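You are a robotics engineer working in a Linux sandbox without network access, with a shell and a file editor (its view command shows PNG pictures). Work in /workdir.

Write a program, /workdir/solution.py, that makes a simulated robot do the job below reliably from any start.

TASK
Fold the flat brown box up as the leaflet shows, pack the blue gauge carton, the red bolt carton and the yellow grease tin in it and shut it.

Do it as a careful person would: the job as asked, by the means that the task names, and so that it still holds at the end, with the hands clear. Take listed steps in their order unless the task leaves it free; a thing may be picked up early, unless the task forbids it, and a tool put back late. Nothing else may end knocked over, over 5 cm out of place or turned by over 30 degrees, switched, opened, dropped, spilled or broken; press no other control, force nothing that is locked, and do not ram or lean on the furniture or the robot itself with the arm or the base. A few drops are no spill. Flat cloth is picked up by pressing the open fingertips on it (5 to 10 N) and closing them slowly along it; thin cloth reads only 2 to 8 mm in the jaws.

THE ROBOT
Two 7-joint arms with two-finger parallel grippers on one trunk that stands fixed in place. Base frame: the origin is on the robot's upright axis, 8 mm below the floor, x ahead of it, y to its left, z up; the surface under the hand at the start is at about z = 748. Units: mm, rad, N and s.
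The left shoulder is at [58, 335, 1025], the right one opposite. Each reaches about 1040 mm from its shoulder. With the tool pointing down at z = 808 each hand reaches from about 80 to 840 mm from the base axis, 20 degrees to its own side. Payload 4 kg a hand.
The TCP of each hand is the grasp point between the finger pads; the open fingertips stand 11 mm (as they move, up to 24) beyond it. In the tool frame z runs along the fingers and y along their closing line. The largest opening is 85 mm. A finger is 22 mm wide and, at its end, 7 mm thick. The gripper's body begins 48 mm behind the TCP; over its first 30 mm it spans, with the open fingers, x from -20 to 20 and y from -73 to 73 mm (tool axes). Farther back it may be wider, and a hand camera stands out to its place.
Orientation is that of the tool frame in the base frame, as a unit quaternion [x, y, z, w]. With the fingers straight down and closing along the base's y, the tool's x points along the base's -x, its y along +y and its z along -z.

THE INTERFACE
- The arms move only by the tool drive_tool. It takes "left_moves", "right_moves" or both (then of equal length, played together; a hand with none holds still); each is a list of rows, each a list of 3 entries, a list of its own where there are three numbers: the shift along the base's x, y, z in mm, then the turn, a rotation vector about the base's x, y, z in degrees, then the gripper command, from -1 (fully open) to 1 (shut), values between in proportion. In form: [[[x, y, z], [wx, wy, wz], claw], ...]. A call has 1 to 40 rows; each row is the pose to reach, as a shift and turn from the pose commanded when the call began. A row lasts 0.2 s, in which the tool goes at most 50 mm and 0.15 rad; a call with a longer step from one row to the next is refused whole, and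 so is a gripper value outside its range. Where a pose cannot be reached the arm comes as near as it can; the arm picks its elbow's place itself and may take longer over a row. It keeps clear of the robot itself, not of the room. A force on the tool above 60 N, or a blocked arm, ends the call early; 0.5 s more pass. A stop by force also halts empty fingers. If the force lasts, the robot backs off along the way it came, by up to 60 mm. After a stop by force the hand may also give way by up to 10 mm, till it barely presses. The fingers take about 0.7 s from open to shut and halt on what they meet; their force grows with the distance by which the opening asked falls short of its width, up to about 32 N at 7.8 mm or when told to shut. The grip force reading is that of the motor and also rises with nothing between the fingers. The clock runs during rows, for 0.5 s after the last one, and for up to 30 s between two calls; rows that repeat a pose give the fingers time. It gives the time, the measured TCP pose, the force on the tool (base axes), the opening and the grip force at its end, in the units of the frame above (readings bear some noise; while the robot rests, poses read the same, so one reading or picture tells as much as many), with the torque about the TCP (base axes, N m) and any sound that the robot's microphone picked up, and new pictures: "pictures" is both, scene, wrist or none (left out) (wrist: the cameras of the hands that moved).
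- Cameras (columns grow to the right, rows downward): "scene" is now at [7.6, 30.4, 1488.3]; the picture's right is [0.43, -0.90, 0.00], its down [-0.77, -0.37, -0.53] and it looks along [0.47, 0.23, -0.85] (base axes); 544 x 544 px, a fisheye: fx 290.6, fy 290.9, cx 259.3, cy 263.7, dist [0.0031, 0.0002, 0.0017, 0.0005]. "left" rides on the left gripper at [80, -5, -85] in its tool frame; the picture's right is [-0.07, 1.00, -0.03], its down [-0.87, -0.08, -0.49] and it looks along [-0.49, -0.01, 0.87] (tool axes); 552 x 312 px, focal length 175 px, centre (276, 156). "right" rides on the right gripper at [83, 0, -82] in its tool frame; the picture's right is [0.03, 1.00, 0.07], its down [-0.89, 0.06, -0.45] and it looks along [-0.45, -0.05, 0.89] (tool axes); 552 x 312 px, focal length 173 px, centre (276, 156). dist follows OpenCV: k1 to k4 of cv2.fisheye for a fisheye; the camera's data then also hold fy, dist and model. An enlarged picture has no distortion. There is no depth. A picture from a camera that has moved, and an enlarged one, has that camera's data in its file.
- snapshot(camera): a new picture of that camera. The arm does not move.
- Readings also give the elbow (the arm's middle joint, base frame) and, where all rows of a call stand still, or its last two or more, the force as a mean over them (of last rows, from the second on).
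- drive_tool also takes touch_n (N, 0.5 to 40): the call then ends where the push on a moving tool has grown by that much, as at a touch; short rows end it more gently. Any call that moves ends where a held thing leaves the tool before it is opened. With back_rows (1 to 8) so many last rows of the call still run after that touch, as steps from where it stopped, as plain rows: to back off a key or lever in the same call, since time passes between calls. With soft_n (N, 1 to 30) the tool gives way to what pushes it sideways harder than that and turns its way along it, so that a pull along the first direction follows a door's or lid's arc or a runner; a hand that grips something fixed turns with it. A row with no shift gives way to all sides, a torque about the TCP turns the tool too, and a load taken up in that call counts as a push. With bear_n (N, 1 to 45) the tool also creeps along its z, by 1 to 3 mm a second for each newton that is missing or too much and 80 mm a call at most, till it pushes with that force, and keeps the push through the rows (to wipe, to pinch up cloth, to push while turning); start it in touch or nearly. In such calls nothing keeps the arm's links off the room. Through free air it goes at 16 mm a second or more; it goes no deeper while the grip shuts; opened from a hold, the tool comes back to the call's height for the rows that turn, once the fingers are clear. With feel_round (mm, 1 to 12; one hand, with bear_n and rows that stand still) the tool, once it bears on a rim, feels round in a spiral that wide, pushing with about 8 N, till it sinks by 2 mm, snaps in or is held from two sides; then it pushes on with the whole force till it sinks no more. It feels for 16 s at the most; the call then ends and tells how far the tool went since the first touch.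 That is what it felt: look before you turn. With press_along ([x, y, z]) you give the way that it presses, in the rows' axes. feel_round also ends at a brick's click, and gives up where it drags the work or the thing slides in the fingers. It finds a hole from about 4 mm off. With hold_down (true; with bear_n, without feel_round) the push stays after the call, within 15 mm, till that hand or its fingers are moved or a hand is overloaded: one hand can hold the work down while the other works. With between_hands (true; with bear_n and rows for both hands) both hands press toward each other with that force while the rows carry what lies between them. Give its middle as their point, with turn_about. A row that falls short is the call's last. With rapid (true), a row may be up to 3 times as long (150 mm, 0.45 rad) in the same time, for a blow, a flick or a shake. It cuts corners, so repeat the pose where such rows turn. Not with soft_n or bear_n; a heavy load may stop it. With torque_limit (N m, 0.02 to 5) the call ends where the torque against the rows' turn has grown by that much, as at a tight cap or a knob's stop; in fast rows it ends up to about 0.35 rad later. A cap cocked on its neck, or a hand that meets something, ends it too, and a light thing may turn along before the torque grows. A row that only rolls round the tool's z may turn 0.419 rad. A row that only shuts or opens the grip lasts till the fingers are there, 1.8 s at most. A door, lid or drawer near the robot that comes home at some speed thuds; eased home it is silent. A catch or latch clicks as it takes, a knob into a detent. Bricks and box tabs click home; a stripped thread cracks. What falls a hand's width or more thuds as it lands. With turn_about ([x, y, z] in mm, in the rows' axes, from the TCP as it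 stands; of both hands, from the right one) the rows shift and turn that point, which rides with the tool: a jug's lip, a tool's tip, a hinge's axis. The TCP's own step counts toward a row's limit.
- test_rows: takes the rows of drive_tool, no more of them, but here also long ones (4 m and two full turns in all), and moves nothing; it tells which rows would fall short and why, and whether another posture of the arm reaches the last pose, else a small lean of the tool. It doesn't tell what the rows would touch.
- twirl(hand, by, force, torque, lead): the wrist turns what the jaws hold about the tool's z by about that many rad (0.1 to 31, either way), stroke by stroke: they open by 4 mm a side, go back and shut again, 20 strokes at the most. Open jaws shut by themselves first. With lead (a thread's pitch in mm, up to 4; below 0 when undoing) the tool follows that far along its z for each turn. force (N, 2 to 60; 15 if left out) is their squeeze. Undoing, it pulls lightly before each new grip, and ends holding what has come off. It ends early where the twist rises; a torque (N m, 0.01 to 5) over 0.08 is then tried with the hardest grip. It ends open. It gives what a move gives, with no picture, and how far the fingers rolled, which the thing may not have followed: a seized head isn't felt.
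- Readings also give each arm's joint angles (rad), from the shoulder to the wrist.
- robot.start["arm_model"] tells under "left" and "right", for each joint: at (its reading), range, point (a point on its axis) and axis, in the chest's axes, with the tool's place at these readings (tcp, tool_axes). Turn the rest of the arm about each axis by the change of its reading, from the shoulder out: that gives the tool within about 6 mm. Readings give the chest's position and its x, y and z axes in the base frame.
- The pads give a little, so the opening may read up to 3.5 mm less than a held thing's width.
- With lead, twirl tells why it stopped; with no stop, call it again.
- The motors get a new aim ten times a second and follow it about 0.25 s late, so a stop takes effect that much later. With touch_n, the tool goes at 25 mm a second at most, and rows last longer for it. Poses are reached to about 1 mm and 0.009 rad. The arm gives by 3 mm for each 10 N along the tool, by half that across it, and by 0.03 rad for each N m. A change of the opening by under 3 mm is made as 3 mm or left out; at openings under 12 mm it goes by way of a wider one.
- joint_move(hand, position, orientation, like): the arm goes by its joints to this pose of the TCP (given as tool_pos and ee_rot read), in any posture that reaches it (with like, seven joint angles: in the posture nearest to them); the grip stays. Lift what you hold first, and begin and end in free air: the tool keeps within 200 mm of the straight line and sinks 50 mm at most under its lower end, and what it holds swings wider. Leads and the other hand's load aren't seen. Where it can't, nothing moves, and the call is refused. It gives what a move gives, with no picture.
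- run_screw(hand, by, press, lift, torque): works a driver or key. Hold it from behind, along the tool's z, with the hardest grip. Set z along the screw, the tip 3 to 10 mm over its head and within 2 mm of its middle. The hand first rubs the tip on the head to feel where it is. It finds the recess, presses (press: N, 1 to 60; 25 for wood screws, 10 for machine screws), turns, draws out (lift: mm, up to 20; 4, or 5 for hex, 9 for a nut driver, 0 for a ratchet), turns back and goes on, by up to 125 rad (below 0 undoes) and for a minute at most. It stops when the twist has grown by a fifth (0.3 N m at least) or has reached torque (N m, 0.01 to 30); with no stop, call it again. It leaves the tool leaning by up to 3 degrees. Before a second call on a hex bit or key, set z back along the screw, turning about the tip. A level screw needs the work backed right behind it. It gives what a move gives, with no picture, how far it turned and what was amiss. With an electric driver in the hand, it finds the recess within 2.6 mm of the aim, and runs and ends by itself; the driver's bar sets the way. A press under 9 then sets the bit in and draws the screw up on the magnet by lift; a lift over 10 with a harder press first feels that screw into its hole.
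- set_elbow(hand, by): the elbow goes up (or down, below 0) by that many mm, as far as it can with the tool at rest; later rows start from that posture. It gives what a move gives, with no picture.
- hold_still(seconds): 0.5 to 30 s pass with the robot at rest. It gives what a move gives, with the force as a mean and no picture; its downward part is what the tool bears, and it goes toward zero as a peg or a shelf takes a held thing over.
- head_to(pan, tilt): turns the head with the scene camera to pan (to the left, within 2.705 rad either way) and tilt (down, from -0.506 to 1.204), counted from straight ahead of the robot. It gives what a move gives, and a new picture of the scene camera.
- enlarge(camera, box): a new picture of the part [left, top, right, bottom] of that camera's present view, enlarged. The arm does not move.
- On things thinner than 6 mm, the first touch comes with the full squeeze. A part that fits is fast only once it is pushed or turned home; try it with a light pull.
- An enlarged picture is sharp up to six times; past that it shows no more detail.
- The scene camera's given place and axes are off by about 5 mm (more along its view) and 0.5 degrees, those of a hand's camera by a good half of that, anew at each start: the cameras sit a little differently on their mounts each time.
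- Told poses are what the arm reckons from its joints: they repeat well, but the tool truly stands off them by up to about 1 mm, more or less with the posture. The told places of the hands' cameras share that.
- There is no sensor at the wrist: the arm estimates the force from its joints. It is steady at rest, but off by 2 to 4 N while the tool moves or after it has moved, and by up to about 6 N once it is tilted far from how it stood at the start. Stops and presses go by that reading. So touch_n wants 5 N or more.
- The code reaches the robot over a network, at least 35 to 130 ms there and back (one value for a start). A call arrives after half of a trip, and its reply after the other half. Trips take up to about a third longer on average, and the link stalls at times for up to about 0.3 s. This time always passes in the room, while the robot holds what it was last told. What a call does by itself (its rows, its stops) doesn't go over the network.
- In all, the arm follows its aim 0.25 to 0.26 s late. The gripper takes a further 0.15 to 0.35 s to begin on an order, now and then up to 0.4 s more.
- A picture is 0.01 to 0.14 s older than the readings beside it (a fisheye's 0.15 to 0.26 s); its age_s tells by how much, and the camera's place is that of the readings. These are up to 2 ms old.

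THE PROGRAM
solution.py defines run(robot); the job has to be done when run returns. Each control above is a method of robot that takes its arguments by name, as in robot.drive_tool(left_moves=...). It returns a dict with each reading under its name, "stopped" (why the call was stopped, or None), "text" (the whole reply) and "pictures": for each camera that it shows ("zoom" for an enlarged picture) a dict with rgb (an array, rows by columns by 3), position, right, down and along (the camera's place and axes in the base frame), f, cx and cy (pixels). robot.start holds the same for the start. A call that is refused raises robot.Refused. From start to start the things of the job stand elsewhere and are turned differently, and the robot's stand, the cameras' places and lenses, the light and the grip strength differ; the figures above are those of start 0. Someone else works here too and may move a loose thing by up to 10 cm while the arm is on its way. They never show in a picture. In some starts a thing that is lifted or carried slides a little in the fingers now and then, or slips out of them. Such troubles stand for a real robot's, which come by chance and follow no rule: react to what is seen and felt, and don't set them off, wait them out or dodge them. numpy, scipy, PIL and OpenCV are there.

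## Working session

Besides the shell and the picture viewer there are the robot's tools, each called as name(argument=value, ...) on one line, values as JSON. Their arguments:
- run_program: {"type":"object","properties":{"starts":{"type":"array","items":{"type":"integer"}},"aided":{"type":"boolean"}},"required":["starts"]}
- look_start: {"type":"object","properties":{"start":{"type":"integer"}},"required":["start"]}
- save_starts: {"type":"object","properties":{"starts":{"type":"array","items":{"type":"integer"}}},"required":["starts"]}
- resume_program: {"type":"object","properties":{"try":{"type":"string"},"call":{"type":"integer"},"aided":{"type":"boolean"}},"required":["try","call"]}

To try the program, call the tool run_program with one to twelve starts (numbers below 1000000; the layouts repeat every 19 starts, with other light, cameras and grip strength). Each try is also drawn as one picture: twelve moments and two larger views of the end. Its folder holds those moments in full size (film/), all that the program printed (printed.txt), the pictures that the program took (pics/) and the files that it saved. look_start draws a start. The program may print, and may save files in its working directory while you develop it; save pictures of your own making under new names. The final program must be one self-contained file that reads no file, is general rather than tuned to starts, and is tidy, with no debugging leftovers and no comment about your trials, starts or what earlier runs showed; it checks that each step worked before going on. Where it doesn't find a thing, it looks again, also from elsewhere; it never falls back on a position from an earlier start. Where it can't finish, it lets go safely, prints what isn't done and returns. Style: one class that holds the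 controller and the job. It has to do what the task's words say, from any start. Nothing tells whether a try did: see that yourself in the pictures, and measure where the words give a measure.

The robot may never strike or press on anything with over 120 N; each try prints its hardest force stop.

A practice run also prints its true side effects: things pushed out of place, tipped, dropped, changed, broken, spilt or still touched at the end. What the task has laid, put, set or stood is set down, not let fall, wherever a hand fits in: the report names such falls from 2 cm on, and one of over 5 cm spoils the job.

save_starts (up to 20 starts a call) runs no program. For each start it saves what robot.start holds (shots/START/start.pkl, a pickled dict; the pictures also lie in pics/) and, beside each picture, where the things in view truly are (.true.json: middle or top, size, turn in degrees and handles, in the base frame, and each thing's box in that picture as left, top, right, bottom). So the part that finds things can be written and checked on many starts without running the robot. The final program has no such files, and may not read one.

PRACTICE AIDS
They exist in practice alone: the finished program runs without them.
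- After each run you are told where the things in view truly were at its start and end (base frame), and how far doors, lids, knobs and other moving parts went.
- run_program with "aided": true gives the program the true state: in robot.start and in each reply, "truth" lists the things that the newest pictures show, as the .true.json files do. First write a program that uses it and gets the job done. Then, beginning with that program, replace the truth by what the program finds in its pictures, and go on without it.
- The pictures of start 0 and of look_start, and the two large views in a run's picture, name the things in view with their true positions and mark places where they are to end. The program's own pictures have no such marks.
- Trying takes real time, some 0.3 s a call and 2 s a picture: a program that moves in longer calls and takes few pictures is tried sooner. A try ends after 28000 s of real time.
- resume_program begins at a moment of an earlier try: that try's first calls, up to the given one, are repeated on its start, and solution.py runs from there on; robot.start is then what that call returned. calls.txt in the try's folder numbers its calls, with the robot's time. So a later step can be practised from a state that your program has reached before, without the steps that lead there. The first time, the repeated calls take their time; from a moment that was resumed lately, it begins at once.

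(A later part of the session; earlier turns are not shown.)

run_program(starts=[0])

```text
start 0: the program ran to its end; ended at 12 s after 14 calls; force stops 0; side effects: none; picture: runs/003_start0/film.png
truly, at the start (base frame, mm): flat brown box middle [502.0, -74.0, 750.0], turned 54.0 degrees; blue gauge carton middle [757.0, -11.0, 759.0], turned 79.0 degrees; flat brown box inside top [501.0, -73.0, 751.0], turned 54.0 degrees; red bolt carton middle [714.0, 164.0, 757.0], turned -166.0 degrees; yellow grease tin middle [756.0, -99.0, 759.0], turned -109.0 degrees; flat brown box right lid wing middle [407.0, 114.0, 750.0], turned to 0.0 degrees (shut 90.0, open 0.0); flat brown box right back ear middle [488.0, 67.0, 750.0], turned to 0.0 degrees (shut 90.0, open 0.0); flat brown box left side middle [439.0, -159.0, 750.0], turned to 0.0 degrees (shut 90.0, open 0.0); flat brown box right side middle [564.0, 10.0, 750.0], turned to -0.0 degrees (shut 90.0, open 0.0); flat brown box lid middle [353.0, 36.0, 750.0], turned to -0.0 degrees (shut 90.0, open 0.0); flat brown box left back ear middle [363.0, -102.0, 750.0], turned to 0.0 degrees (shut 90.0, open 0.0); flat brown box left front ear middle [518.0, -216.0, 750.0], turned to -0.0 degrees (shut 90.0, open 0.0); flat brown box back wall middle [425.0, -18.0, 750.0], turned to -0.0 degrees (shut 90.0, open 0.0); flat brown box lid flap middle [284.0, 87.0, 750.0], turned to -0.0 degrees (shut 90.0, open 0.0); yellow towel middle [435.0, 496.0, 773.0], its own corners [[457.0, 509.0, 751.0], [495.0, 569.0, 765.0], [479.0, 565.0, 807.0], [421.0, 341.0, 757.0]], 23% lying open; flat brown box front wall middle [579.0, -131.0, 750.0], turned to -0.0 degrees (shut 90.0, open 0.0)
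truly, at the end (base frame, mm): flat brown box middle [502.0, -74.0, 750.0], turned 54.0 degrees; blue gauge carton middle [757.0, -11.0, 759.0], turned 79.0 degrees; flat brown box inside top [501.0, -73.0, 751.0], turned 54.0 degrees; red bolt carton middle [714.0, 164.0, 757.0], turned -166.0 degrees; yellow grease tin middle [756.0, -99.0, 759.0], turned -109.0 degrees; yellow towel middle [435.0, 496.0, 773.0], its own corners [[457.0, 509.0, 751.0], [495.0, 569.0, 765.0], [479.0, 565.0, 807.0], [421.0, 341.0, 757.0]], 23% lying open; flat brown box left front ear middle [518.0, -216.0, 750.0], turned to -0.0 degrees (shut 90.0, open 0.0); flat brown box left side middle [439.0, -159.0, 750.0], turned to 0.0 degrees (shut 90.0, open 0.0); lantern handle middle [683.0, -539.0, 895.0], turned -129.0 degrees; steel knurled nut middle [710.0, -506.0, 886.0], turned -129.0 degrees; lantern hood middle [683.0, -539.0, 850.0], turned -129.0 degrees; flat brown box right lid wing middle [407.0, 114.0, 750.0], turned to 0.0 degrees (shut 90.0, open 0.0); red tray middle [701.0, -340.0, 763.0], turned -72.0 degrees; orange lantern middle [665.0, -525.0, 822.0], turned -129.0 degrees; flat brown box wall top middle [600.0, -147.0, 750.0], turned to -0.0 degrees (shut 90.0, open 0.0); flat brown box front wall middle [579.0, -131.0, 750.0], turned to -0.0 degrees (shut 90.0, open 0.0)
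truly, parts that move: flat brown box right lid wing turns from 90 (shut) to 0 (open) degrees: 0 at the start, 0 to 0 on the way, 0 at the end; flat brown box right back ear turns from 90 (shut) to 0 (open) degrees: 0 at the start, 0 to 0 on the way, 0 at the end; flat brown box left side turns from 90 (shut) to 0 (open) degrees: 0 at the start, 0 to 0 on the way, 0 at the end; flat brown box right side turns from 90 (shut) to 0 (open) degrees: -0 at the start, -0 to -0 on the way, -0 at the end; flat brown box lid turns from 90 (shut) to 0 (open) degrees: -0 at the start, -0 to -0 on the way, -0 at the end; flat brown box left back ear turns from 90 (shut) to 0 (open) degrees: 0 at the start, 0 to 0 on the way, 0 at the end; flat brown box left front ear turns from 90 (shut) to 0 (open) degrees: -0 at the start, -0 to -0 on the way, -0 at the end; flat brown box back wall turns from 90 (shut) to 0 (open) degrees: -0 at the start, -0 to -0 on the way, -0 at the end
```

View /workdir/pics/all.png

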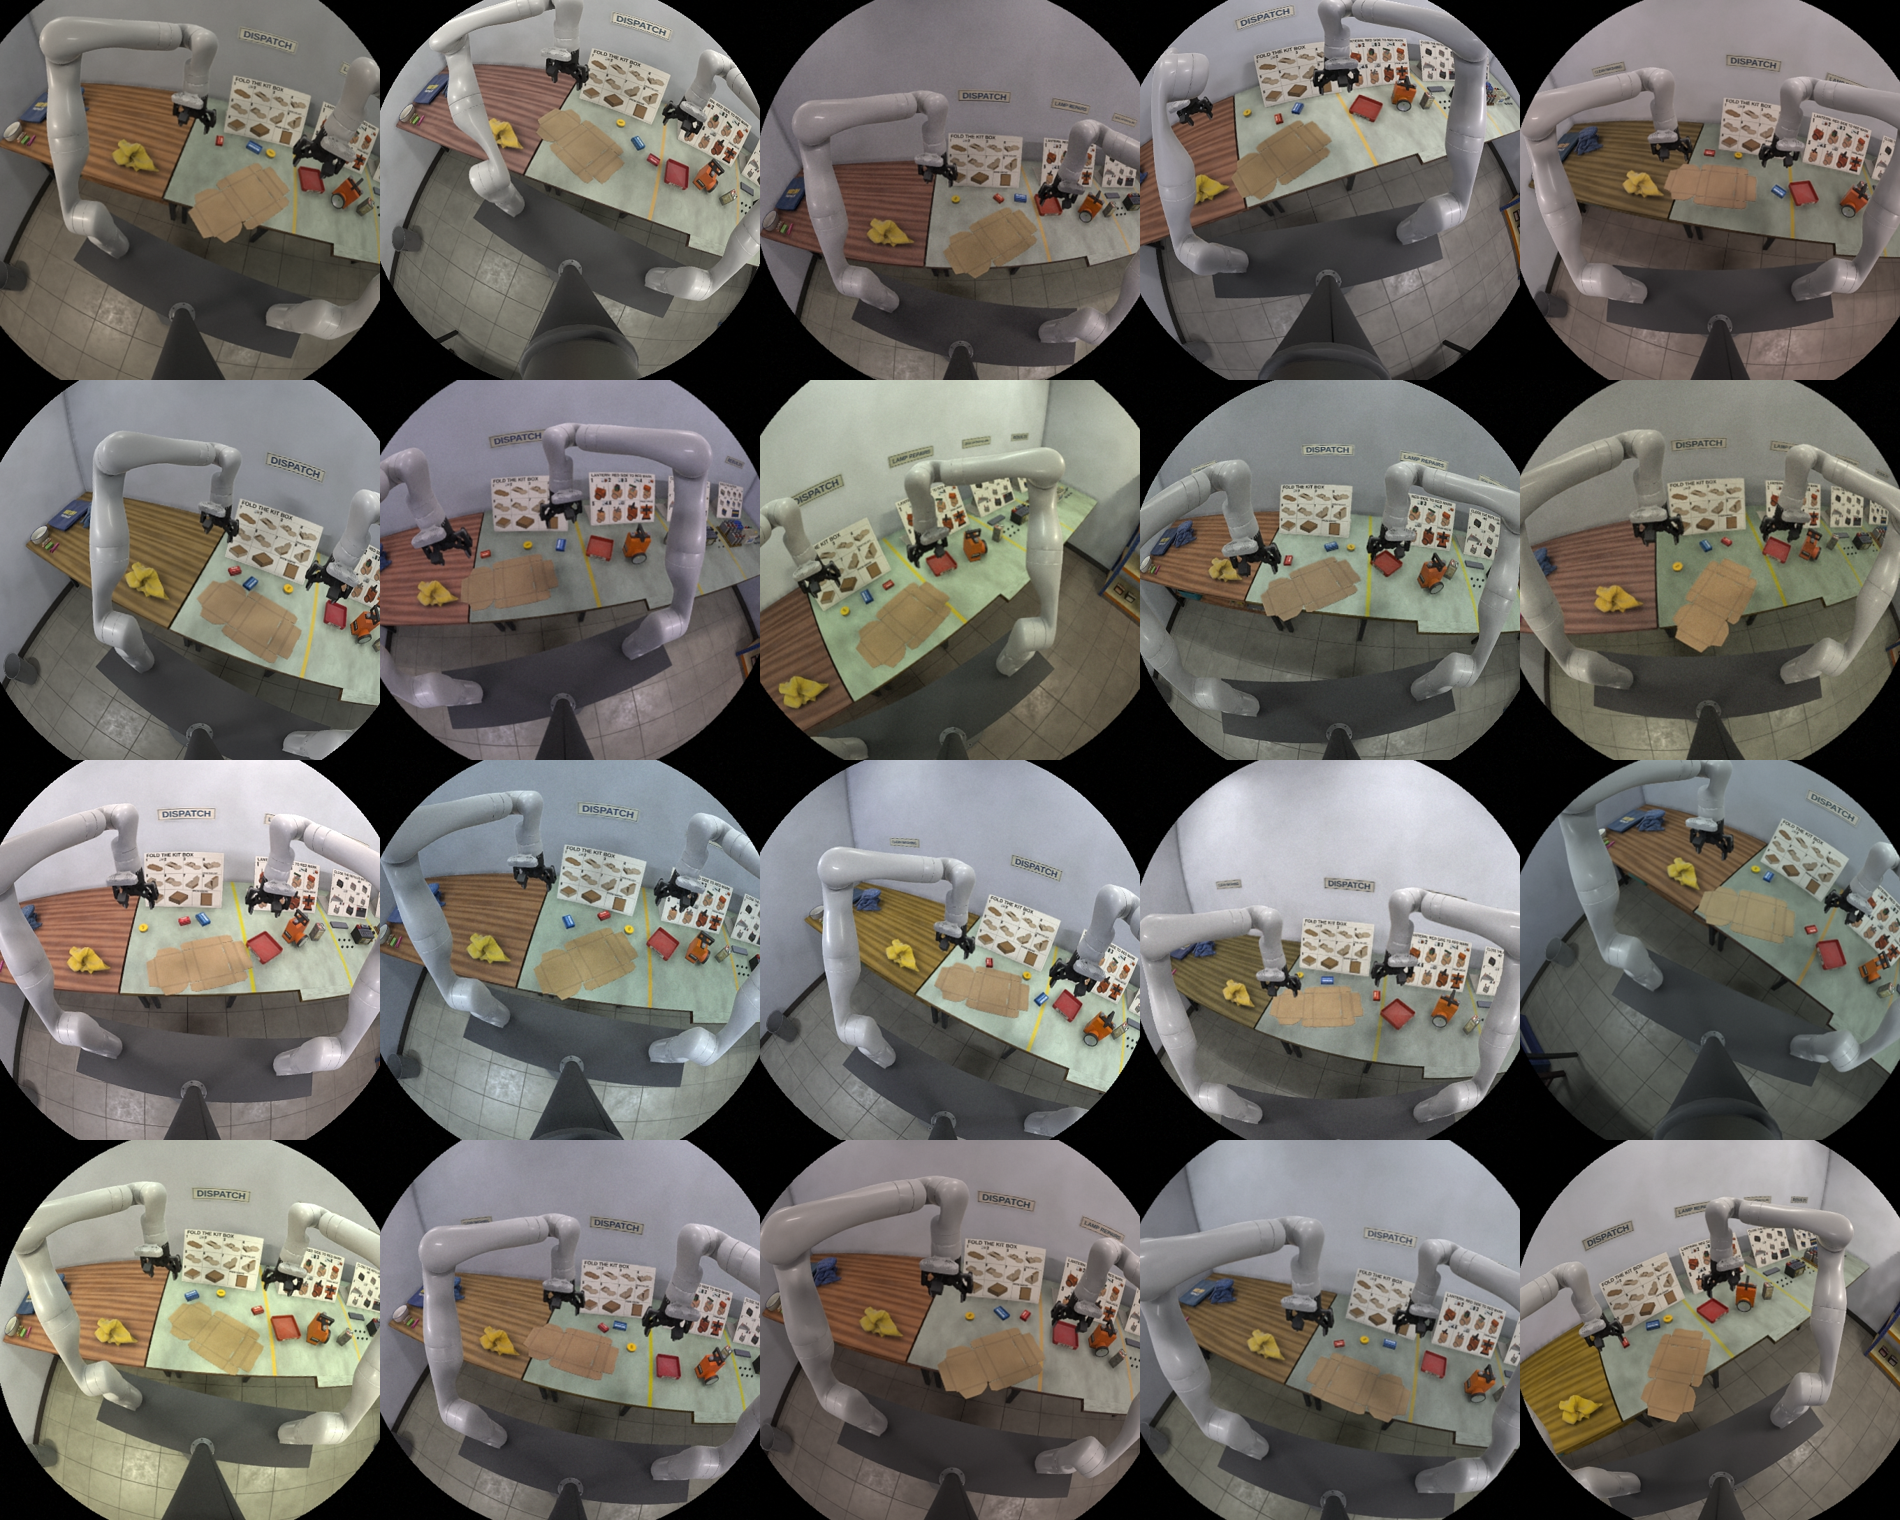

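```bash
cd /workdir && ls runs/003_start0/pics && python3 -c "
from PIL import Image
import glob
f=sorted(glob.glob('runs/003_start0/pics/*zoom.png'))
W=Image.new('RGB',(544*3,544*3))
for i,n in enumerate(f): W.paste(Image.open(n),(i%3*544,i//3*544))
W.save('pics/leaf.png')
"
```

```text
000_left.json
000_left.png
000_right.json
000_right.png
000_scene.json
000_scene.png
003_right.json
003_right.png
006_scene.json
006_scene.png
007_zoom.json
007_zoom.png
008_zoom.json
008_zoom.png
009_zoom.json
009_zoom.png
010_zoom.json
010_zoom.png
011_zoom.json
011_zoom.png
012_zoom.json
012_zoom.png
013_zoom.json
013_zoom.png
014_zoom.json
014_zoom.png
015_zoom.json
015_zoom.png
```

View /workdir/pics/leaf.png

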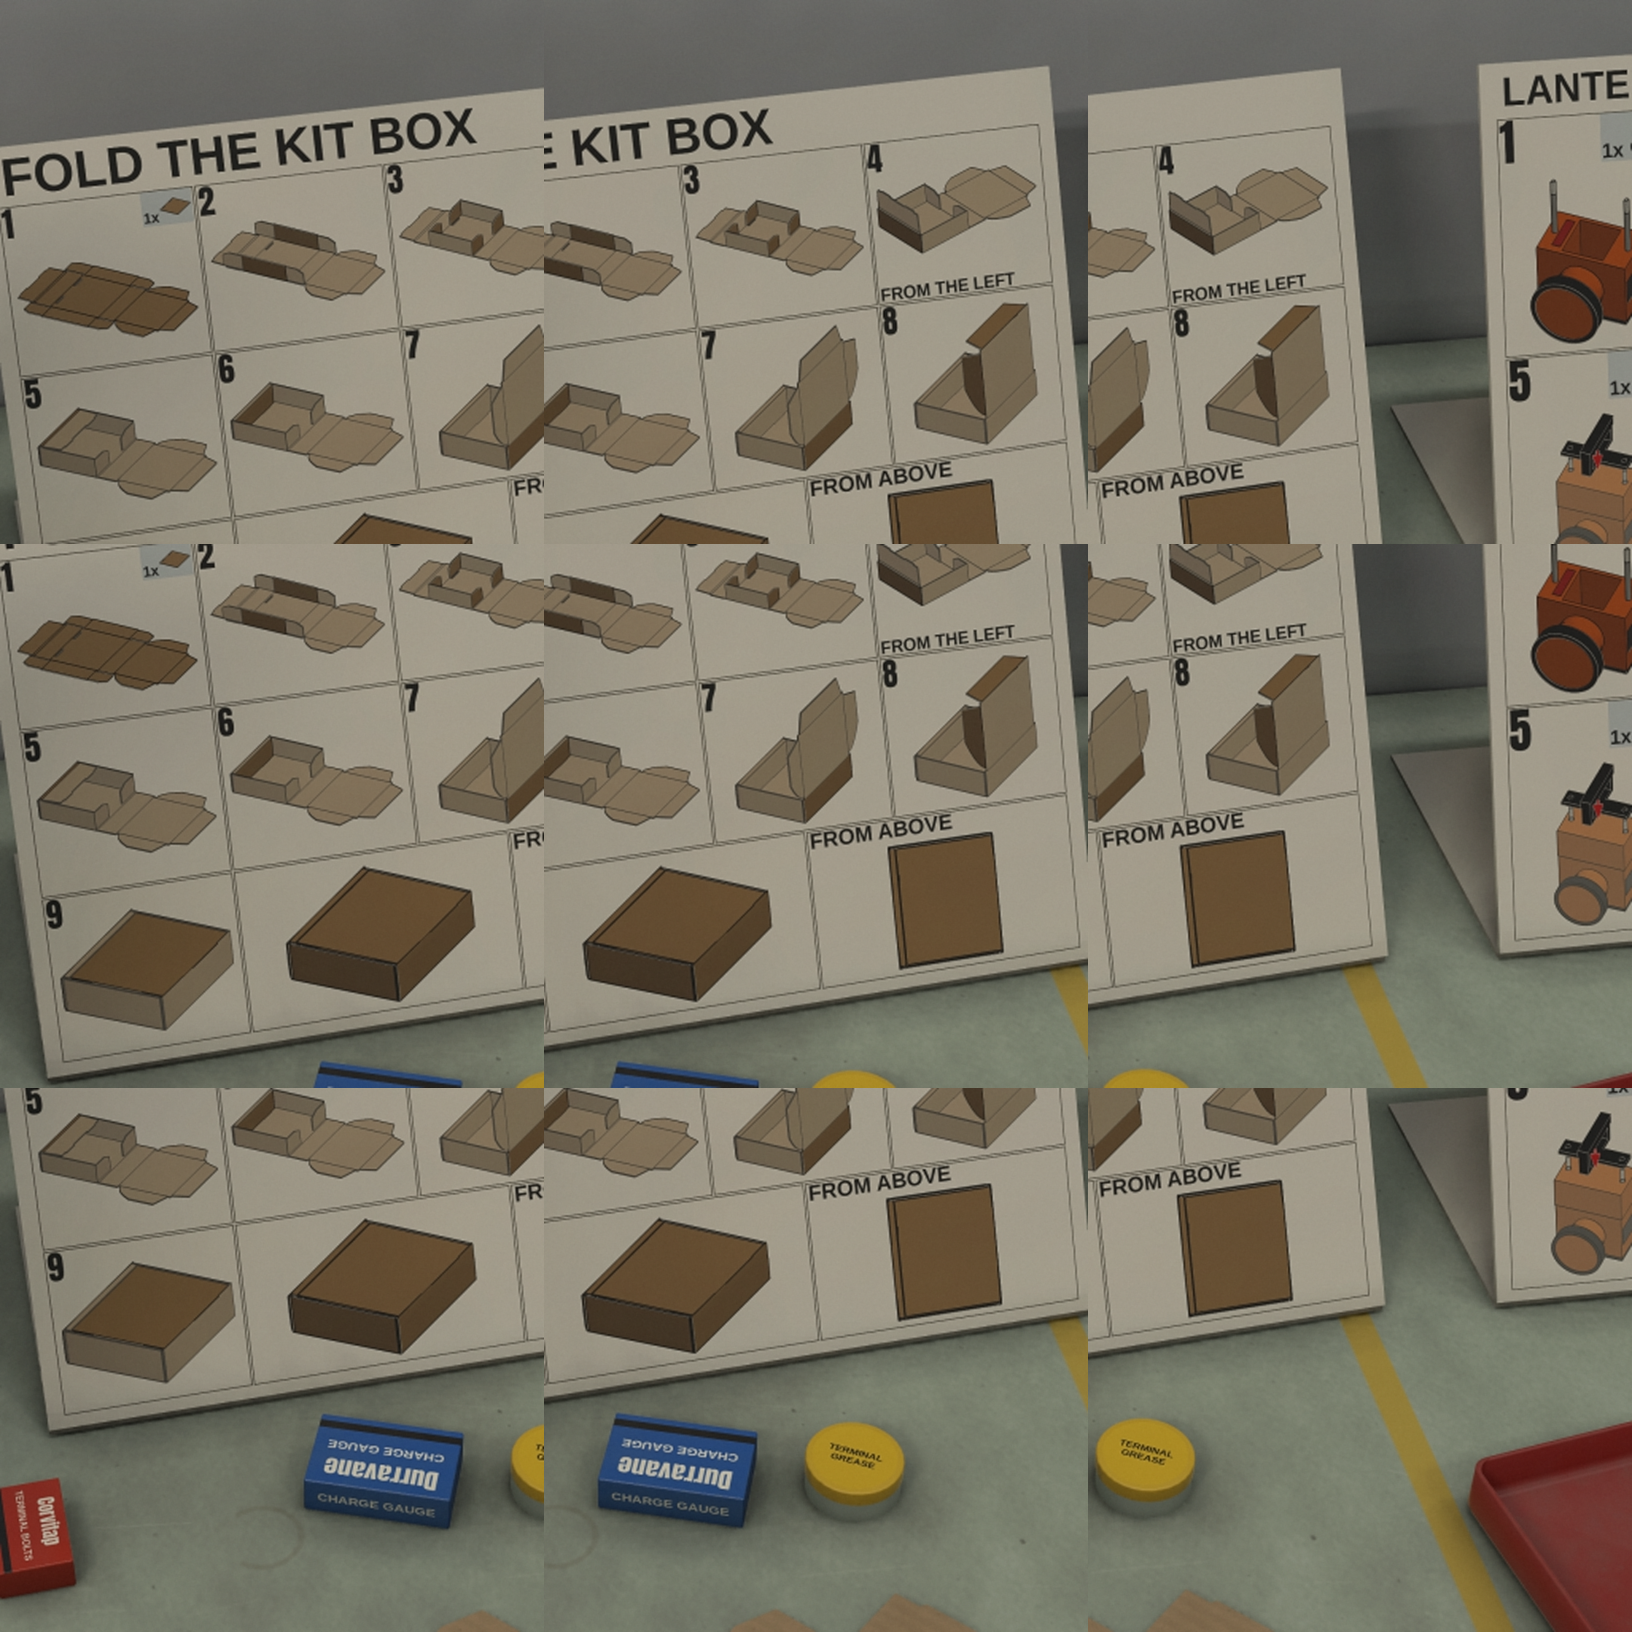

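```bash
cd /workdir && cat > geo.py <<'EOF'
import json,numpy as np,collections
P=collections.defaultdict(lambda:collections.defaultdict(list))
for s in range(20):
    T={}
    for c in ('scene','left','right'):
        for t in json.load(open(f'shots/{s}/pics/000_{c}.true.json'))['things']: T[t['name']]=t
    b=T['flat brown box']; a=np.radians(b['yaw']); 
    c=np.array(b['centre'])
    if 'flat brown box lid flap' in T:
        d=np.array(T['flat brown box lid flap']['centre'])-c; a=np.arctan2(d[1],d[0])-np.pi/2
    Rm=np.array([[np.cos(a),np.sin(a),0],[-np.sin(a),np.cos(a),0],[0,0,1]])
    for n,t in T.items():
        if n.startswith('flat brown box ') and 'pivot' in t:
            P[n]['centre'].append(Rm@(t['centre']-c));P[n]['pivot'].append(Rm@(t['pivot']-c));P[n]['axis'].append(Rm@t['axis'])
            if 'handles' in t:P[n]['h'].append(Rm@(t['handles'][0]-c))
            P[n]['so'].append(t['shut_open'])
for n in sorted(P):
    print(n[15:],len(P[n]['axis']),{k:np.round(np.mean(v,0),1).tolist() for k,v in P[n].items()})
EOF
python3 geo.py
cat > solution.py <<'EOF'
import numpy as np
from scipy.spatial.transform import Rotation as R
def run(robot):
    r=robot.joint_move(hand='left',position=[450,450,1000],orientation=[0,1,0,0])
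    r=robot.joint_move(hand='right',position=[450,-400,1000],orientation=[0,1,0,0])
    r = robot.head_to(pan=0.0, tilt=1.0)
    robot.enlarge(camera='scene', box=[160,170,340,350])
    for x in (165,225,280):
      for y in (195,255):
        robot.enlarge(camera='scene', box=[x,y,x+80,y+80])
    # hands
    Rm=R.from_euler('y',-60,degrees=True)*R.from_quat([0,1,0,0])
    r=robot.joint_move(hand='right',position=[450,0,1050],orientation=[0,1,0,0])
    robot.head_to(pan=0.0, tilt=0.7)
    robot.enlarge(camera='scene', box=[170,170,350,350])
    Rl=R.from_euler('x',-90,degrees=True)*R.from_quat([0,1,0,0])
    r=robot.joint_move(hand='left',position=[480,250,1080],orientation=list(Rl.as_quat()))
    robot.snapshot(camera='left')
    robot.enlarge(camera='left', box=[140,20,420,180])
    robot.drive_tool(right_moves=[[[0,0,0],[0,0,0],1]])
    robot.enlarge(camera='scene', box=[170,170,350,350])
    robot.enlarge(camera='left', box=[140,20,420,180])
EOF
```

```text
back wall 12 {'centre': [0.1, 95.3, 0.0], 'pivot': [-0.0, 71.6, 0.0], 'axis': [1.0, 0.0, 0.0], 'so': [90.0, 0.0]}
front wall 16 {'centre': [-0.2, -95.4, 0.0], 'pivot': [-0.1, -71.6, 0.0], 'axis': [-1.0, -0.0, 0.0], 'so': [90.0, 0.0]}
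inner wall 18 {'centre': [-0.1, -148.7, 0.0], 'pivot': [0.0, -125.5, 0.0], 'axis': [-1.0, -0.0, 0.0], 'h': [0.0, -163.8, 0.0], 'so': [90.0, 0.0]}
left back ear 12 {'centre': [-105.1, 94.6, 0.0], 'pivot': [-105.7, 68.1, 0.0], 'axis': [1.0, 0.0, 0.0], 'h': [-95.6, 114.4, 0.0], 'so': [90.0, 0.0]}
left front ear 17 {'centre': [-105.1, -97.6, 0.0], 'pivot': [-105.9, -68.3, 0.0], 'axis': [-1.0, -0.0, 0.0], 'h': [-95.6, -120.2, 0.0], 'so': [90.0, 0.0]}
left lid wing 11 {'centre': [-95.0, 188.1, 0.0], 'pivot': [-77.2, 185.3, 0.0], 'axis': [-0.0, 1.0, 0.0], 'h': [-108.3, 198.8, 0.0], 'so': [90.0, 0.0]}
left side 14 {'centre': [-105.2, 0.1, 0.0], 'pivot': [-81.4, -0.1, 0.0], 'axis': [-0.0, 1.0, 0.0], 'so': [90.0, 0.0]}
lid 17 {'centre': [-0.0, 185.1, 0.0], 'pivot': [-0.1, 118.7, 0.0], 'axis': [1.0, 0.0, 0.0], 'so': [90.0, 0.0]}
lid flap 14 {'centre': [0.0, 270.5, 0.0], 'pivot': [-0.1, 251.5, 0.0], 'axis': [1.0, 0.0, 0.0], 'h': [-0.1, 282.5, 0.0], 'so': [90.0, 0.0]}
right back ear 11 {'centre': [105.0, 94.5, 0.0], 'pivot': [105.8, 67.9, 0.0], 'axis': [1.0, -0.0, 0.0], 'h': [100.8, 114.5, 0.0], 'so': [90.0, 0.0]}
right front ear 12 {'centre': [104.9, -97.5, 0.0], 'pivot': [105.7, -68.5, 0.0], 'axis': [-1.0, -0.0, 0.0], 'h': [100.8, -120.2, 0.0], 'so': [90.0, 0.0]}
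right lid wing 14 {'centre': [94.9, 188.1, 0.0], 'pivot': [77.1, 185.4, 0.0], 'axis': [-0.0, -1.0, 0.0], 'h': [108.2, 198.8, 0.0], 'so': [90.0, 0.0]}
right side 9 {'centre': [105.0, -0.1, 0.0], 'pivot': [81.2, 0.0, 0.0], 'axis': [-0.0, -1.0, 0.0], 'so': [90.0, 0.0]}
wall top 15 {'centre': [0.0, -122.2, 0.0], 'pivot': [-0.0, -118.7, 0.0], 'axis': [-1.0, -0.0, 0.0], 'so': [90.0, 0.0]}
```

run_program(starts=[5], aided=true)

```text
start 5: the program ran to its end; ended at 31 s after 19 calls; force stops 0; side effects: none; picture: runs/004_start5/film.png
truly, at the start (base frame, mm): flat brown box middle [443.0, 21.0, 737.0], turned -5.0 degrees; blue gauge carton middle [602.0, 150.0, 745.0], turned 166.0 degrees; flat brown box inside top [443.0, 22.0, 738.0], turned -5.0 degrees; red bolt carton middle [627.0, 244.0, 746.0], turned -40.0 degrees; yellow grease tin middle [667.0, -22.0, 746.0], turned 161.0 degrees; flat brown box lid flap middle [466.0, 290.0, 737.0], turned to 0.0 degrees (shut 90.0, open 0.0); flat brown box right lid wing middle [553.0, 200.0, 737.0], turned to 0.0 degrees (shut 90.0, open 0.0); flat brown box lid middle [459.0, 205.0, 737.0], turned to -0.0 degrees (shut 90.0, open 0.0); flat brown box wall top middle [433.0, -101.0, 737.0], turned to -0.0 degrees (shut 90.0, open 0.0); flat brown box front wall middle [435.0, -74.0, 737.0], turned to -0.0 degrees (shut 90.0, open 0.0); flat brown box inner wall middle [431.0, -128.0, 737.0], turned to 0.0 degrees (shut 90.0, open 0.0); flat brown box right front ear middle [540.0, -85.0, 737.0], turned to -0.0 degrees (shut 90.0, open 0.0); flat brown box right back ear middle [556.0, 106.0, 737.0], turned to 0.0 degrees (shut 90.0, open 0.0); flat brown box left lid wing middle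 [364.0, 216.0, 737.0], turned to 0.0 degrees (shut 90.0, open 0.0); flat brown box back wall middle [451.0, 116.0, 737.0], turned to -0.0 degrees (shut 90.0, open 0.0); flat brown box left front ear middle [330.0, -68.0, 737.0], turned to -0.0 degrees (shut 90.0, open 0.0)
truly, at the end (base frame, mm): flat brown box middle [443.0, 21.0, 737.0], turned -5.0 degrees; blue gauge carton middle [602.0, 150.0, 745.0], turned 166.0 degrees; flat brown box inside top [443.0, 22.0, 738.0], turned -5.0 degrees; red bolt carton middle [627.0, 244.0, 746.0], turned -40.0 degrees; yellow grease tin middle [667.0, -22.0, 746.0], turned 161.0 degrees; flat brown box front wall middle [435.0, -74.0, 737.0], turned to -0.0 degrees (shut 90.0, open 0.0); flat brown box right side middle [548.0, 12.0, 737.0], turned to -0.0 degrees (shut 90.0, open 0.0); flat brown box wall top middle [433.0, -101.0, 737.0], turned to -0.0 degrees (shut 90.0, open 0.0); flat brown box back wall middle [451.0, 116.0, 737.0], turned to -0.0 degrees (shut 90.0, open 0.0); flat brown box left side middle [338.0, 29.0, 737.0], turned to -0.0 degrees (shut 90.0, open 0.0); flat brown box right front ear middle [540.0, -85.0, 737.0], turned to -0.0 degrees (shut 90.0, open 0.0); flat brown box inner wall middle [431.0, -128.0, 737.0], turned to 0.0 degrees (shut 90.0, open 0.0); flat brown box left front ear middle [330.0, -68.0, 737.0], turned to -0.0 degrees (shut 90.0, open 0.0); flat brown box lid flap middle [466.0, 290.0, 737.0], turned to 0.0 degrees (shut 90.0, open 0.0); flat brown box lid middle [459.0, 205.0, 737.0], turned to -0.0 degrees (shut 90.0, open 0.0); flat brown box right back ear middle [556.0, 106.0, 737.0], turned to 0.0 degrees (shut 90.0, open 0.0)
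truly, parts that move: flat brown box lid flap turns from 90 (shut) to 0 (open) degrees: 0 at the start, 0 to 0 on the way, 0 at the end; flat brown box right lid wing turns from 90 (shut) to 0 (open) degrees: 0 at the start, 0 to 0 on the way, 0 at the end; flat brown box lid turns from 90 (shut) to 0 (open) degrees: -0 at the start, -0 to -0 on the way, -0 at the end; flat brown box wall top turns from 90 (shut) to 0 (open) degrees: -0 at the start, -0 to -0 on the way, -0 at the end; flat brown box front wall turns from 90 (shut) to 0 (open) degrees: -0 at the start, -0 to -0 on the way, -0 at the end; flat brown box inner wall turns from 90 (shut) to 0 (open) degrees: 0 at the start, 0 to 0 on the way, 0 at the end; flat brown box right front ear turns from 90 (shut) to 0 (open) degrees: -0 at the start, -0 to -0 on the way, -0 at the end; flat brown box right back ear turns from 90 (shut) to 0 (open) degrees: 0 at the start, 0 to 0 on the way, 0 at the end
```

```bash
cd /workdir && ls runs/004_start5/pics | grep png | tr '\n' ' '; cat > tools.py <<'EOF'
import json,numpy as np,cv2,glob,sys
from PIL import Image, ImageDraw
def load(p):
    c=json.load(open(p[:-4]+'.json')); c['rgb']=np.array(Image.open(p).convert('RGB'))
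    for k in('position','right','down','along'): c[k]=np.array(c[k])
    return c
def proj(c,P):
    d=P-c['position']; x=d@c['right'];y=d@c['down'];z=d@c['along']
    if c.get('model')=='fisheye':
        r=np.hypot(x,y); th=np.arctan2(r,z); k=c['dist']
        t=th*(1+k[0]*th**2+k[1]*th**4+k[2]*th**6+k[3]*th**8)/np.maximum(r,1e-9)
        return np.stack([c['cx']+c['f']*x*t,c['cy']+c['fy']*y*t],-1)
    return np.stack([c['cx']+c['f']*x/z,c['cy']+c['f']*y/z],-1)
def sheet(files,out,cols=3,w=None,label=True):
    ims=[Image.open(f).convert('RGB') for f in files]
    if w: ims=[m.resize((w,int(m.height*w/m.width)),Image.LANCZOS) for m in ims]
    cw=max(m.width for m in ims)
    rows=[ims[i:i+cols] for i in range(0,len(ims),cols)]
    hs=[max(m.height for m in r) for r in rows]
    W=Image.new('RGB',(cw*min(cols,len(ims)),sum(hs))); d=ImageDraw.Draw(W)
    for i,m in enumerate(ims):
        p=(i%cols*cw,sum(hs[:i//cols])); W.paste(m,p)
        if label: d.text((p[0]+3,p[1]+3),files[i].split('/')[-1][:-4],fill=(255,255,0))
    W.save(out)
EOF
python3 -c "
from tools import *
f=sorted(glob.glob('runs/004_start5/pics/*zoom.png'))
c=load(f[0])
a=np.arctan2(290+128,466-431)-np.pi/2
S=3
u,v=np.meshgrid(np.arange(-190,310,1/S),np.arange(-150,150,1/S))
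X=v;Y=u
P=np.stack([443.3+X*np.cos(a)-Y*np.sin(a),21+X*np.sin(a)+Y*np.cos(a),X*0+738.5],-1)
q=proj(c,P).astype(np.float32)
im=cv2.remap(c['rgb'],q[...,0],q[...,1],cv2.INTER_CUBIC)
Image.fromarray(im).save('pics/ortho.png')
sheet(f[7:],'pics/s.png',2)
sheet(f[1:7],'pics/s2.png',3)
"
```

```text
000_left.png 000_right.png 000_scene.png 004_scene.png 005_zoom.png 006_zoom.png 007_zoom.png 008_zoom.png 009_zoom.png 010_zoom.png 011_zoom.png 013_scene.png 014_zoom.png 017_left.png 018_zoom.png 020_zoom.png 021_zoom.png 
```

View /workdir/pics/ortho.png

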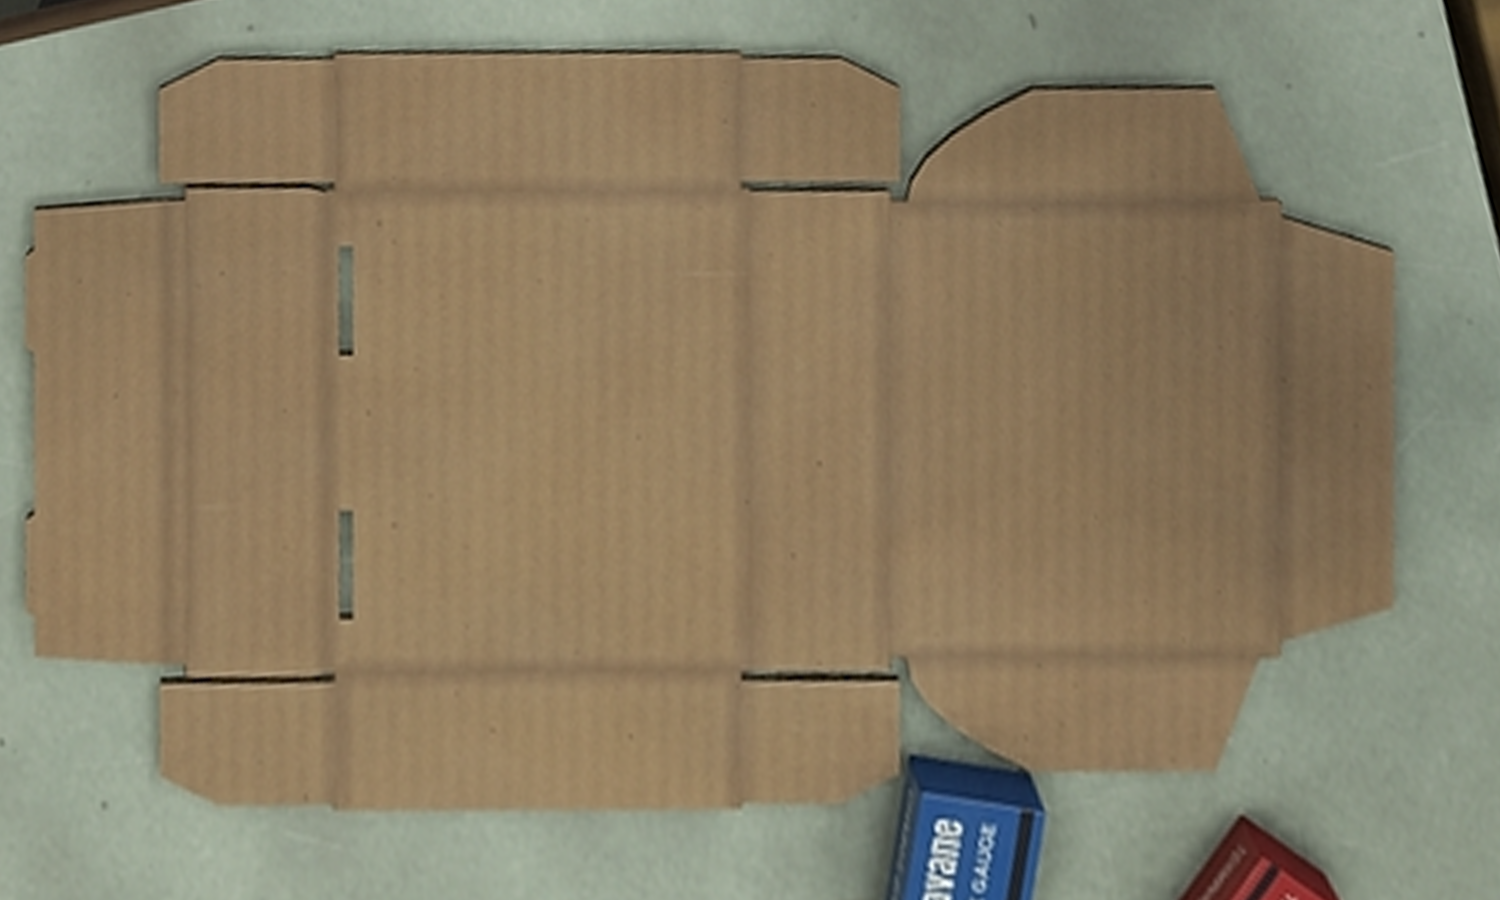

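View /workdir/pics/s.png

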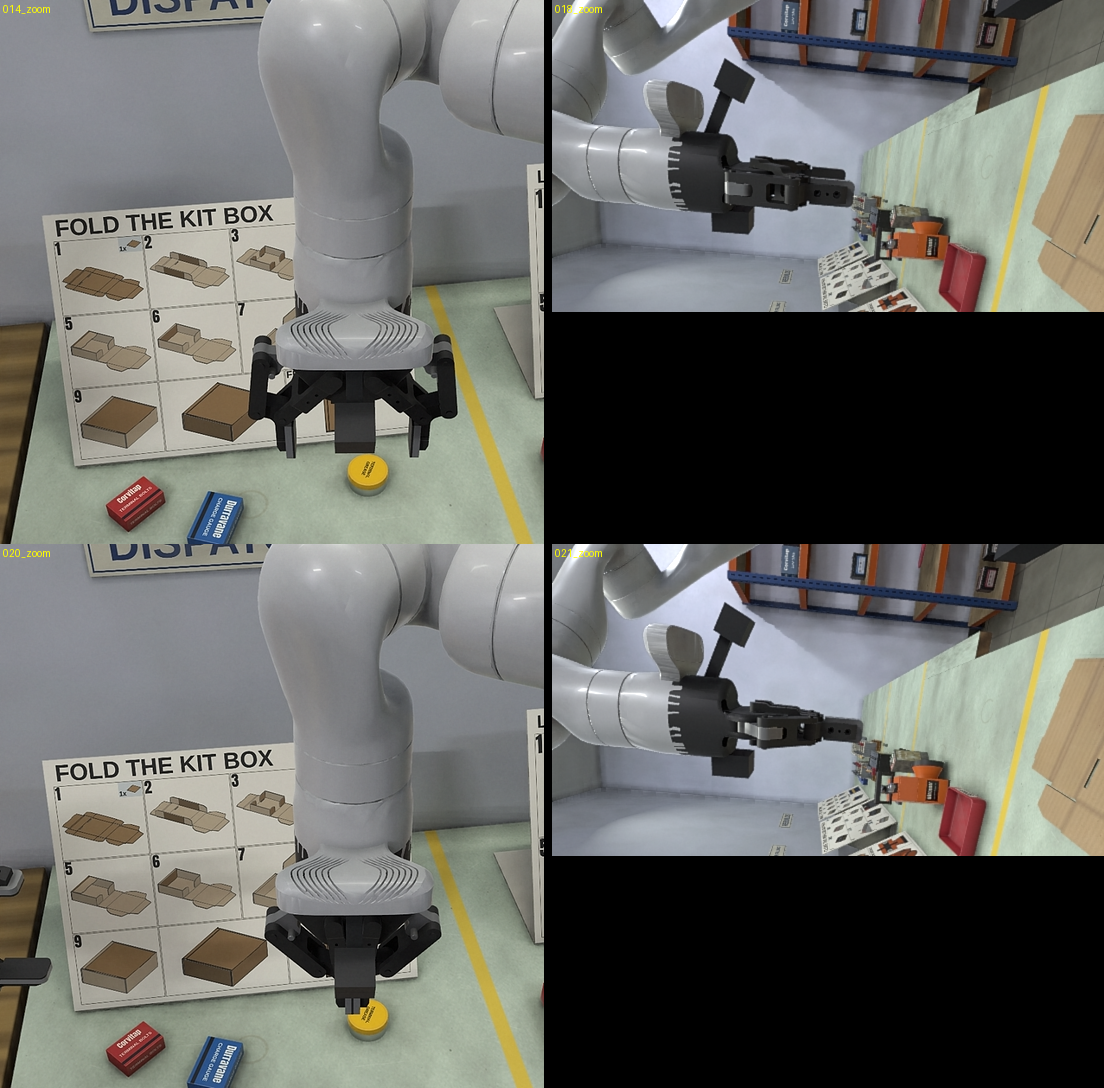

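```bash
cd /workdir && python3 -c "import mujoco" 2>&1 | tail -1; pip list 2>/dev/null | head -30
cat > lib.py <<'EOF'
import numpy as np
from scipy.spatial.transform import Rotation as Rot

def rz(a): return Rot.from_euler('z',a,degrees=True).as_matrix()
def rv(ax,a): return Rot.from_rotvec(np.radians(a)*np.array(ax,float)/np.linalg.norm(ax)).as_matrix()
DOWN=np.diag([-1.,1,-1])
def tip_len(w):
    s=-0.094+w/114.3
    return 11+57.15*(np.sqrt(1-s*s)-0.7593)
def ori(yaw,lean=0,toward=0):
    """yaw about z; the hand's top leans by lean toward the azimuth toward"""
    t=np.radians(toward)
    return rv([-np.sin(t),np.cos(t),0],lean)@rz(yaw)@DOWN
SHORT={'left side':'Ls','right side':'Rs','left front ear':'LFe','right front ear':'RFe','left back ear':'LBe','right back ear':'RBe','front wall':'F','wall top':'T','inner wall':'I','back wall':'B','lid':'Lid','left lid wing':'Lw','right lid wing':'Rw','lid flap':'Fl'}
class C:
    def __init__(s,robot):
        s.r=robot; s.last=robot.start; s.cmd={}; s.w={}; s.T={}
        for h in('left','right'):
            s.sync(h); w=s.last[h+'_gripper_width']; s.w[h]=85 if w>83 else (0 if w<2 else w)
        s.note(s.last)
    def note(s,r):
        if 'left_tool_pos' in r: s.last=r
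        s.now={t['name']:t for t in r.get('truth',[])}
        s.T.update(s.now)
        return r
    def frame(s):
        b=s.T['flat brown box']; s.o=np.array(b['centre']); s.o[2]-=1.5; a=b['yaw']
        s.B=rz(a); s.yaw=a
    def meas(s,h): return np.array(s.last[h+'_tool_pos']),Rot.from_quat(s.last[h+'_ee_rot']).as_matrix()
    def sync(s,h): s.cmd[h]=s.meas(h)
    def tip(s,h,cmd=False):
        p,R=s.cmd[h] if cmd else s.meas(h); return s.B.T@(p+R[:,2]*tip_len(s.w[h])-s.o)
    def rot(s,h): return s.B.T@s.cmd[h][1]
    def force(s,h): return s.B.T@np.array(s.last[h+'_ft_force'])
    def world(s,p,R,w):
        R=s.B@R; return s.o+s.B@np.array(p,float)-R[:,2]*tip_len(w),R
    def angles(s):
        b=s.now.get('flat brown box')
        return ' '.join(f"{v}={s.now['flat brown box '+k]['now']:.0f}" for k,v in SHORT.items() if 'flat brown box '+k in s.now and abs(s.now['flat brown box '+k]['now'])>0.4)+(f" box={b['centre']},{b['yaw']},{b['tilt']}".replace('.0','') if b else '')
    def log(s,tag,h='right'):
        r=s.last
        extra=[l for l in r['text'].split('\n') if not l.startswith(('left_','right_','clock','chest','head'))]
        print(tag,h[0],'tip',np.round(s.tip(h),1).tolist(),'F',np.round(s.force(h),1).tolist(),'w',r[h+'_gripper_width'],s.angles(),' '.join(extra)[:200])
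    def rows(s,h,way,v):
        p0=s.tip(h,True); R0=s.rot(h); w0=s.w[h]; out=[]
        for wp in way:
            p=np.array(wp[0],float) if wp[0] is not None else p0
            R=wp[1] if len(wp)>1 and wp[1] is not None else R0
            w=wp[2] if len(wp)>2 and wp[2] is not None else w0
            d=Rot.from_matrix(R@R0.T).as_rotvec(); a=np.linalg.norm(d)
            n=max(1,int(np.ceil(max(np.linalg.norm(p-p0)/min(v*0.2,42),a/0.14)-1e-6)))
            for i in range(1,n+1):
                t=i/n; ww=w0+(w-w0)*t
                out.append((*s.world(p0+(p-p0)*t,Rot.from_rotvec(d*t).as_matrix()@R0,ww),ww))
            p0,R0,w0=p,R,w
        return out
    def go(s,h,way,v=150,**kw): return s.both({h:way},v,**kw)
    def both(s,ways,v=150,**kw):
        rows={h:s.rows(h,w,v) for h,w in ways.items()}; n=max(map(len,rows.values()))
        for h in rows: rows[h]+=[rows[h][-1]]*(n-len(rows[h]))
        for k in range(0,n,40):
            a={}
            for h in rows:
                p0,R0=s.cmd[h]
                a[h+'_moves']=[[(p-p0).tolist(),Rot.from_matrix(R@R0.T).as_rotvec(degrees=True).tolist(),float(np.clip(1-2*w/85,-1,1))] for p,R,w in rows[h][k:k+40]]
            r=s.note(s.r.drive_tool(**a,**kw))
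            for h in rows:
                p,R,w=rows[h][k:k+40][-1]; s.cmd[h]=(p,R); s.w[h]=w
                if r['stopped'] or 'bear_n' in kw or 'soft_n' in kw: s.sync(h)
            if r['stopped']: break
        return r
    def jm(s,h,p,R,like=None):
        P,Rw=s.world(p,R,s.w[h]); kw={'like':list(like)} if like is not None else {}
        r=s.note(s.r.joint_move(hand=h,position=P.tolist(),orientation=Rot.from_matrix(Rw).as_quat().tolist(),**kw)); s.sync(h); return r
    def aim(s):
        d=s.o-np.array([0,0,1488]); r=s.note(s.r.head_to(pan=float(np.arctan2(d[1],d[0])),tilt=float(np.arctan2(-d[2],np.hypot(d[0],d[1]))))); s.cam=r['pictures']['scene']
    def shot(s,half=75):
        s.note(s.r.enlarge(camera='scene',box=[262-half,264-half,262+half,264+half]))
EOF
cat > mk.sh <<'EOF'
#!/bin/bash
cat lib.py $1 > solution.py && python3 -m py_compile solution.py
EOF
chmod +x mk.sh
cat > e1.py <<'EOF'
def run(robot):
    c=C(robot); c.frame(); c.B=rz(-4.8); c.o=np.array([443.3,21,735.5])
    # gripper profile
    c.note(robot.head_to(pan=0,tilt=0.6))
    al=np.array([np.cos(.6),0,-np.sin(.6)]); z=np.array([0,1.,0]); x=al*-1; R=np.c_[x,np.cross(z,x),z]
    c.jm('left',[0,400,250],ori(0))
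    p=c.B.T@(np.array([0,0,1488])+al*600-c.o+[0,70,0])
    c.jm('right',p,c.B.T@R@rz(180))
    print(c.last['right_joint angles'])
    for w in(85,40,0):
        c.go('right',[(None,None,w)]); c.shot(60); print(c.last['right_tool_pos'],c.last['right_ee_rot'],c.last['right_gripper_width'])
    c.go('right',[(None,c.rot('right')@rz(90))]); c.shot(60); print(c.last['right_tool_pos'],c.last['right_ee_rot'])
    c.jm('right',[0,-250,200],ori(0)); c.aim()
    for yaw in (0,30,60,90,135,180,225,270):
        c.go('right',[(None,ori(yaw))]); print(yaw,c.last['right_joint angles'],c.last['stopped'])
    c.go('right',[(None,ori(180)),(None,ori(90))])
    c.go('right',[([0,-210,12],)]); c.log('above')
    c.go('right',[([0,-210,-5],)],v=8,touch_n=5); c.log('touch')
    print(c.last['text'])
    for i in range(4):
        c.go('right',[(c.tip('right',True)+[0,0,1],)]); c.log('up')
    c.go('right',[([0,-210,12],None,85)]); c.log('above')
    c.go('right',[([0,-260,12],None,85)]); c.log('above')
    c.go('right',[([0,-260,-5],)],v=8,touch_n=5); c.log('touch')
    for i in range(4):
        c.go('right',[(c.tip('right',True)+[0,0,1],)]); c.log('up')
EOF
./mk.sh e1.py
```

```text
(no output)
```

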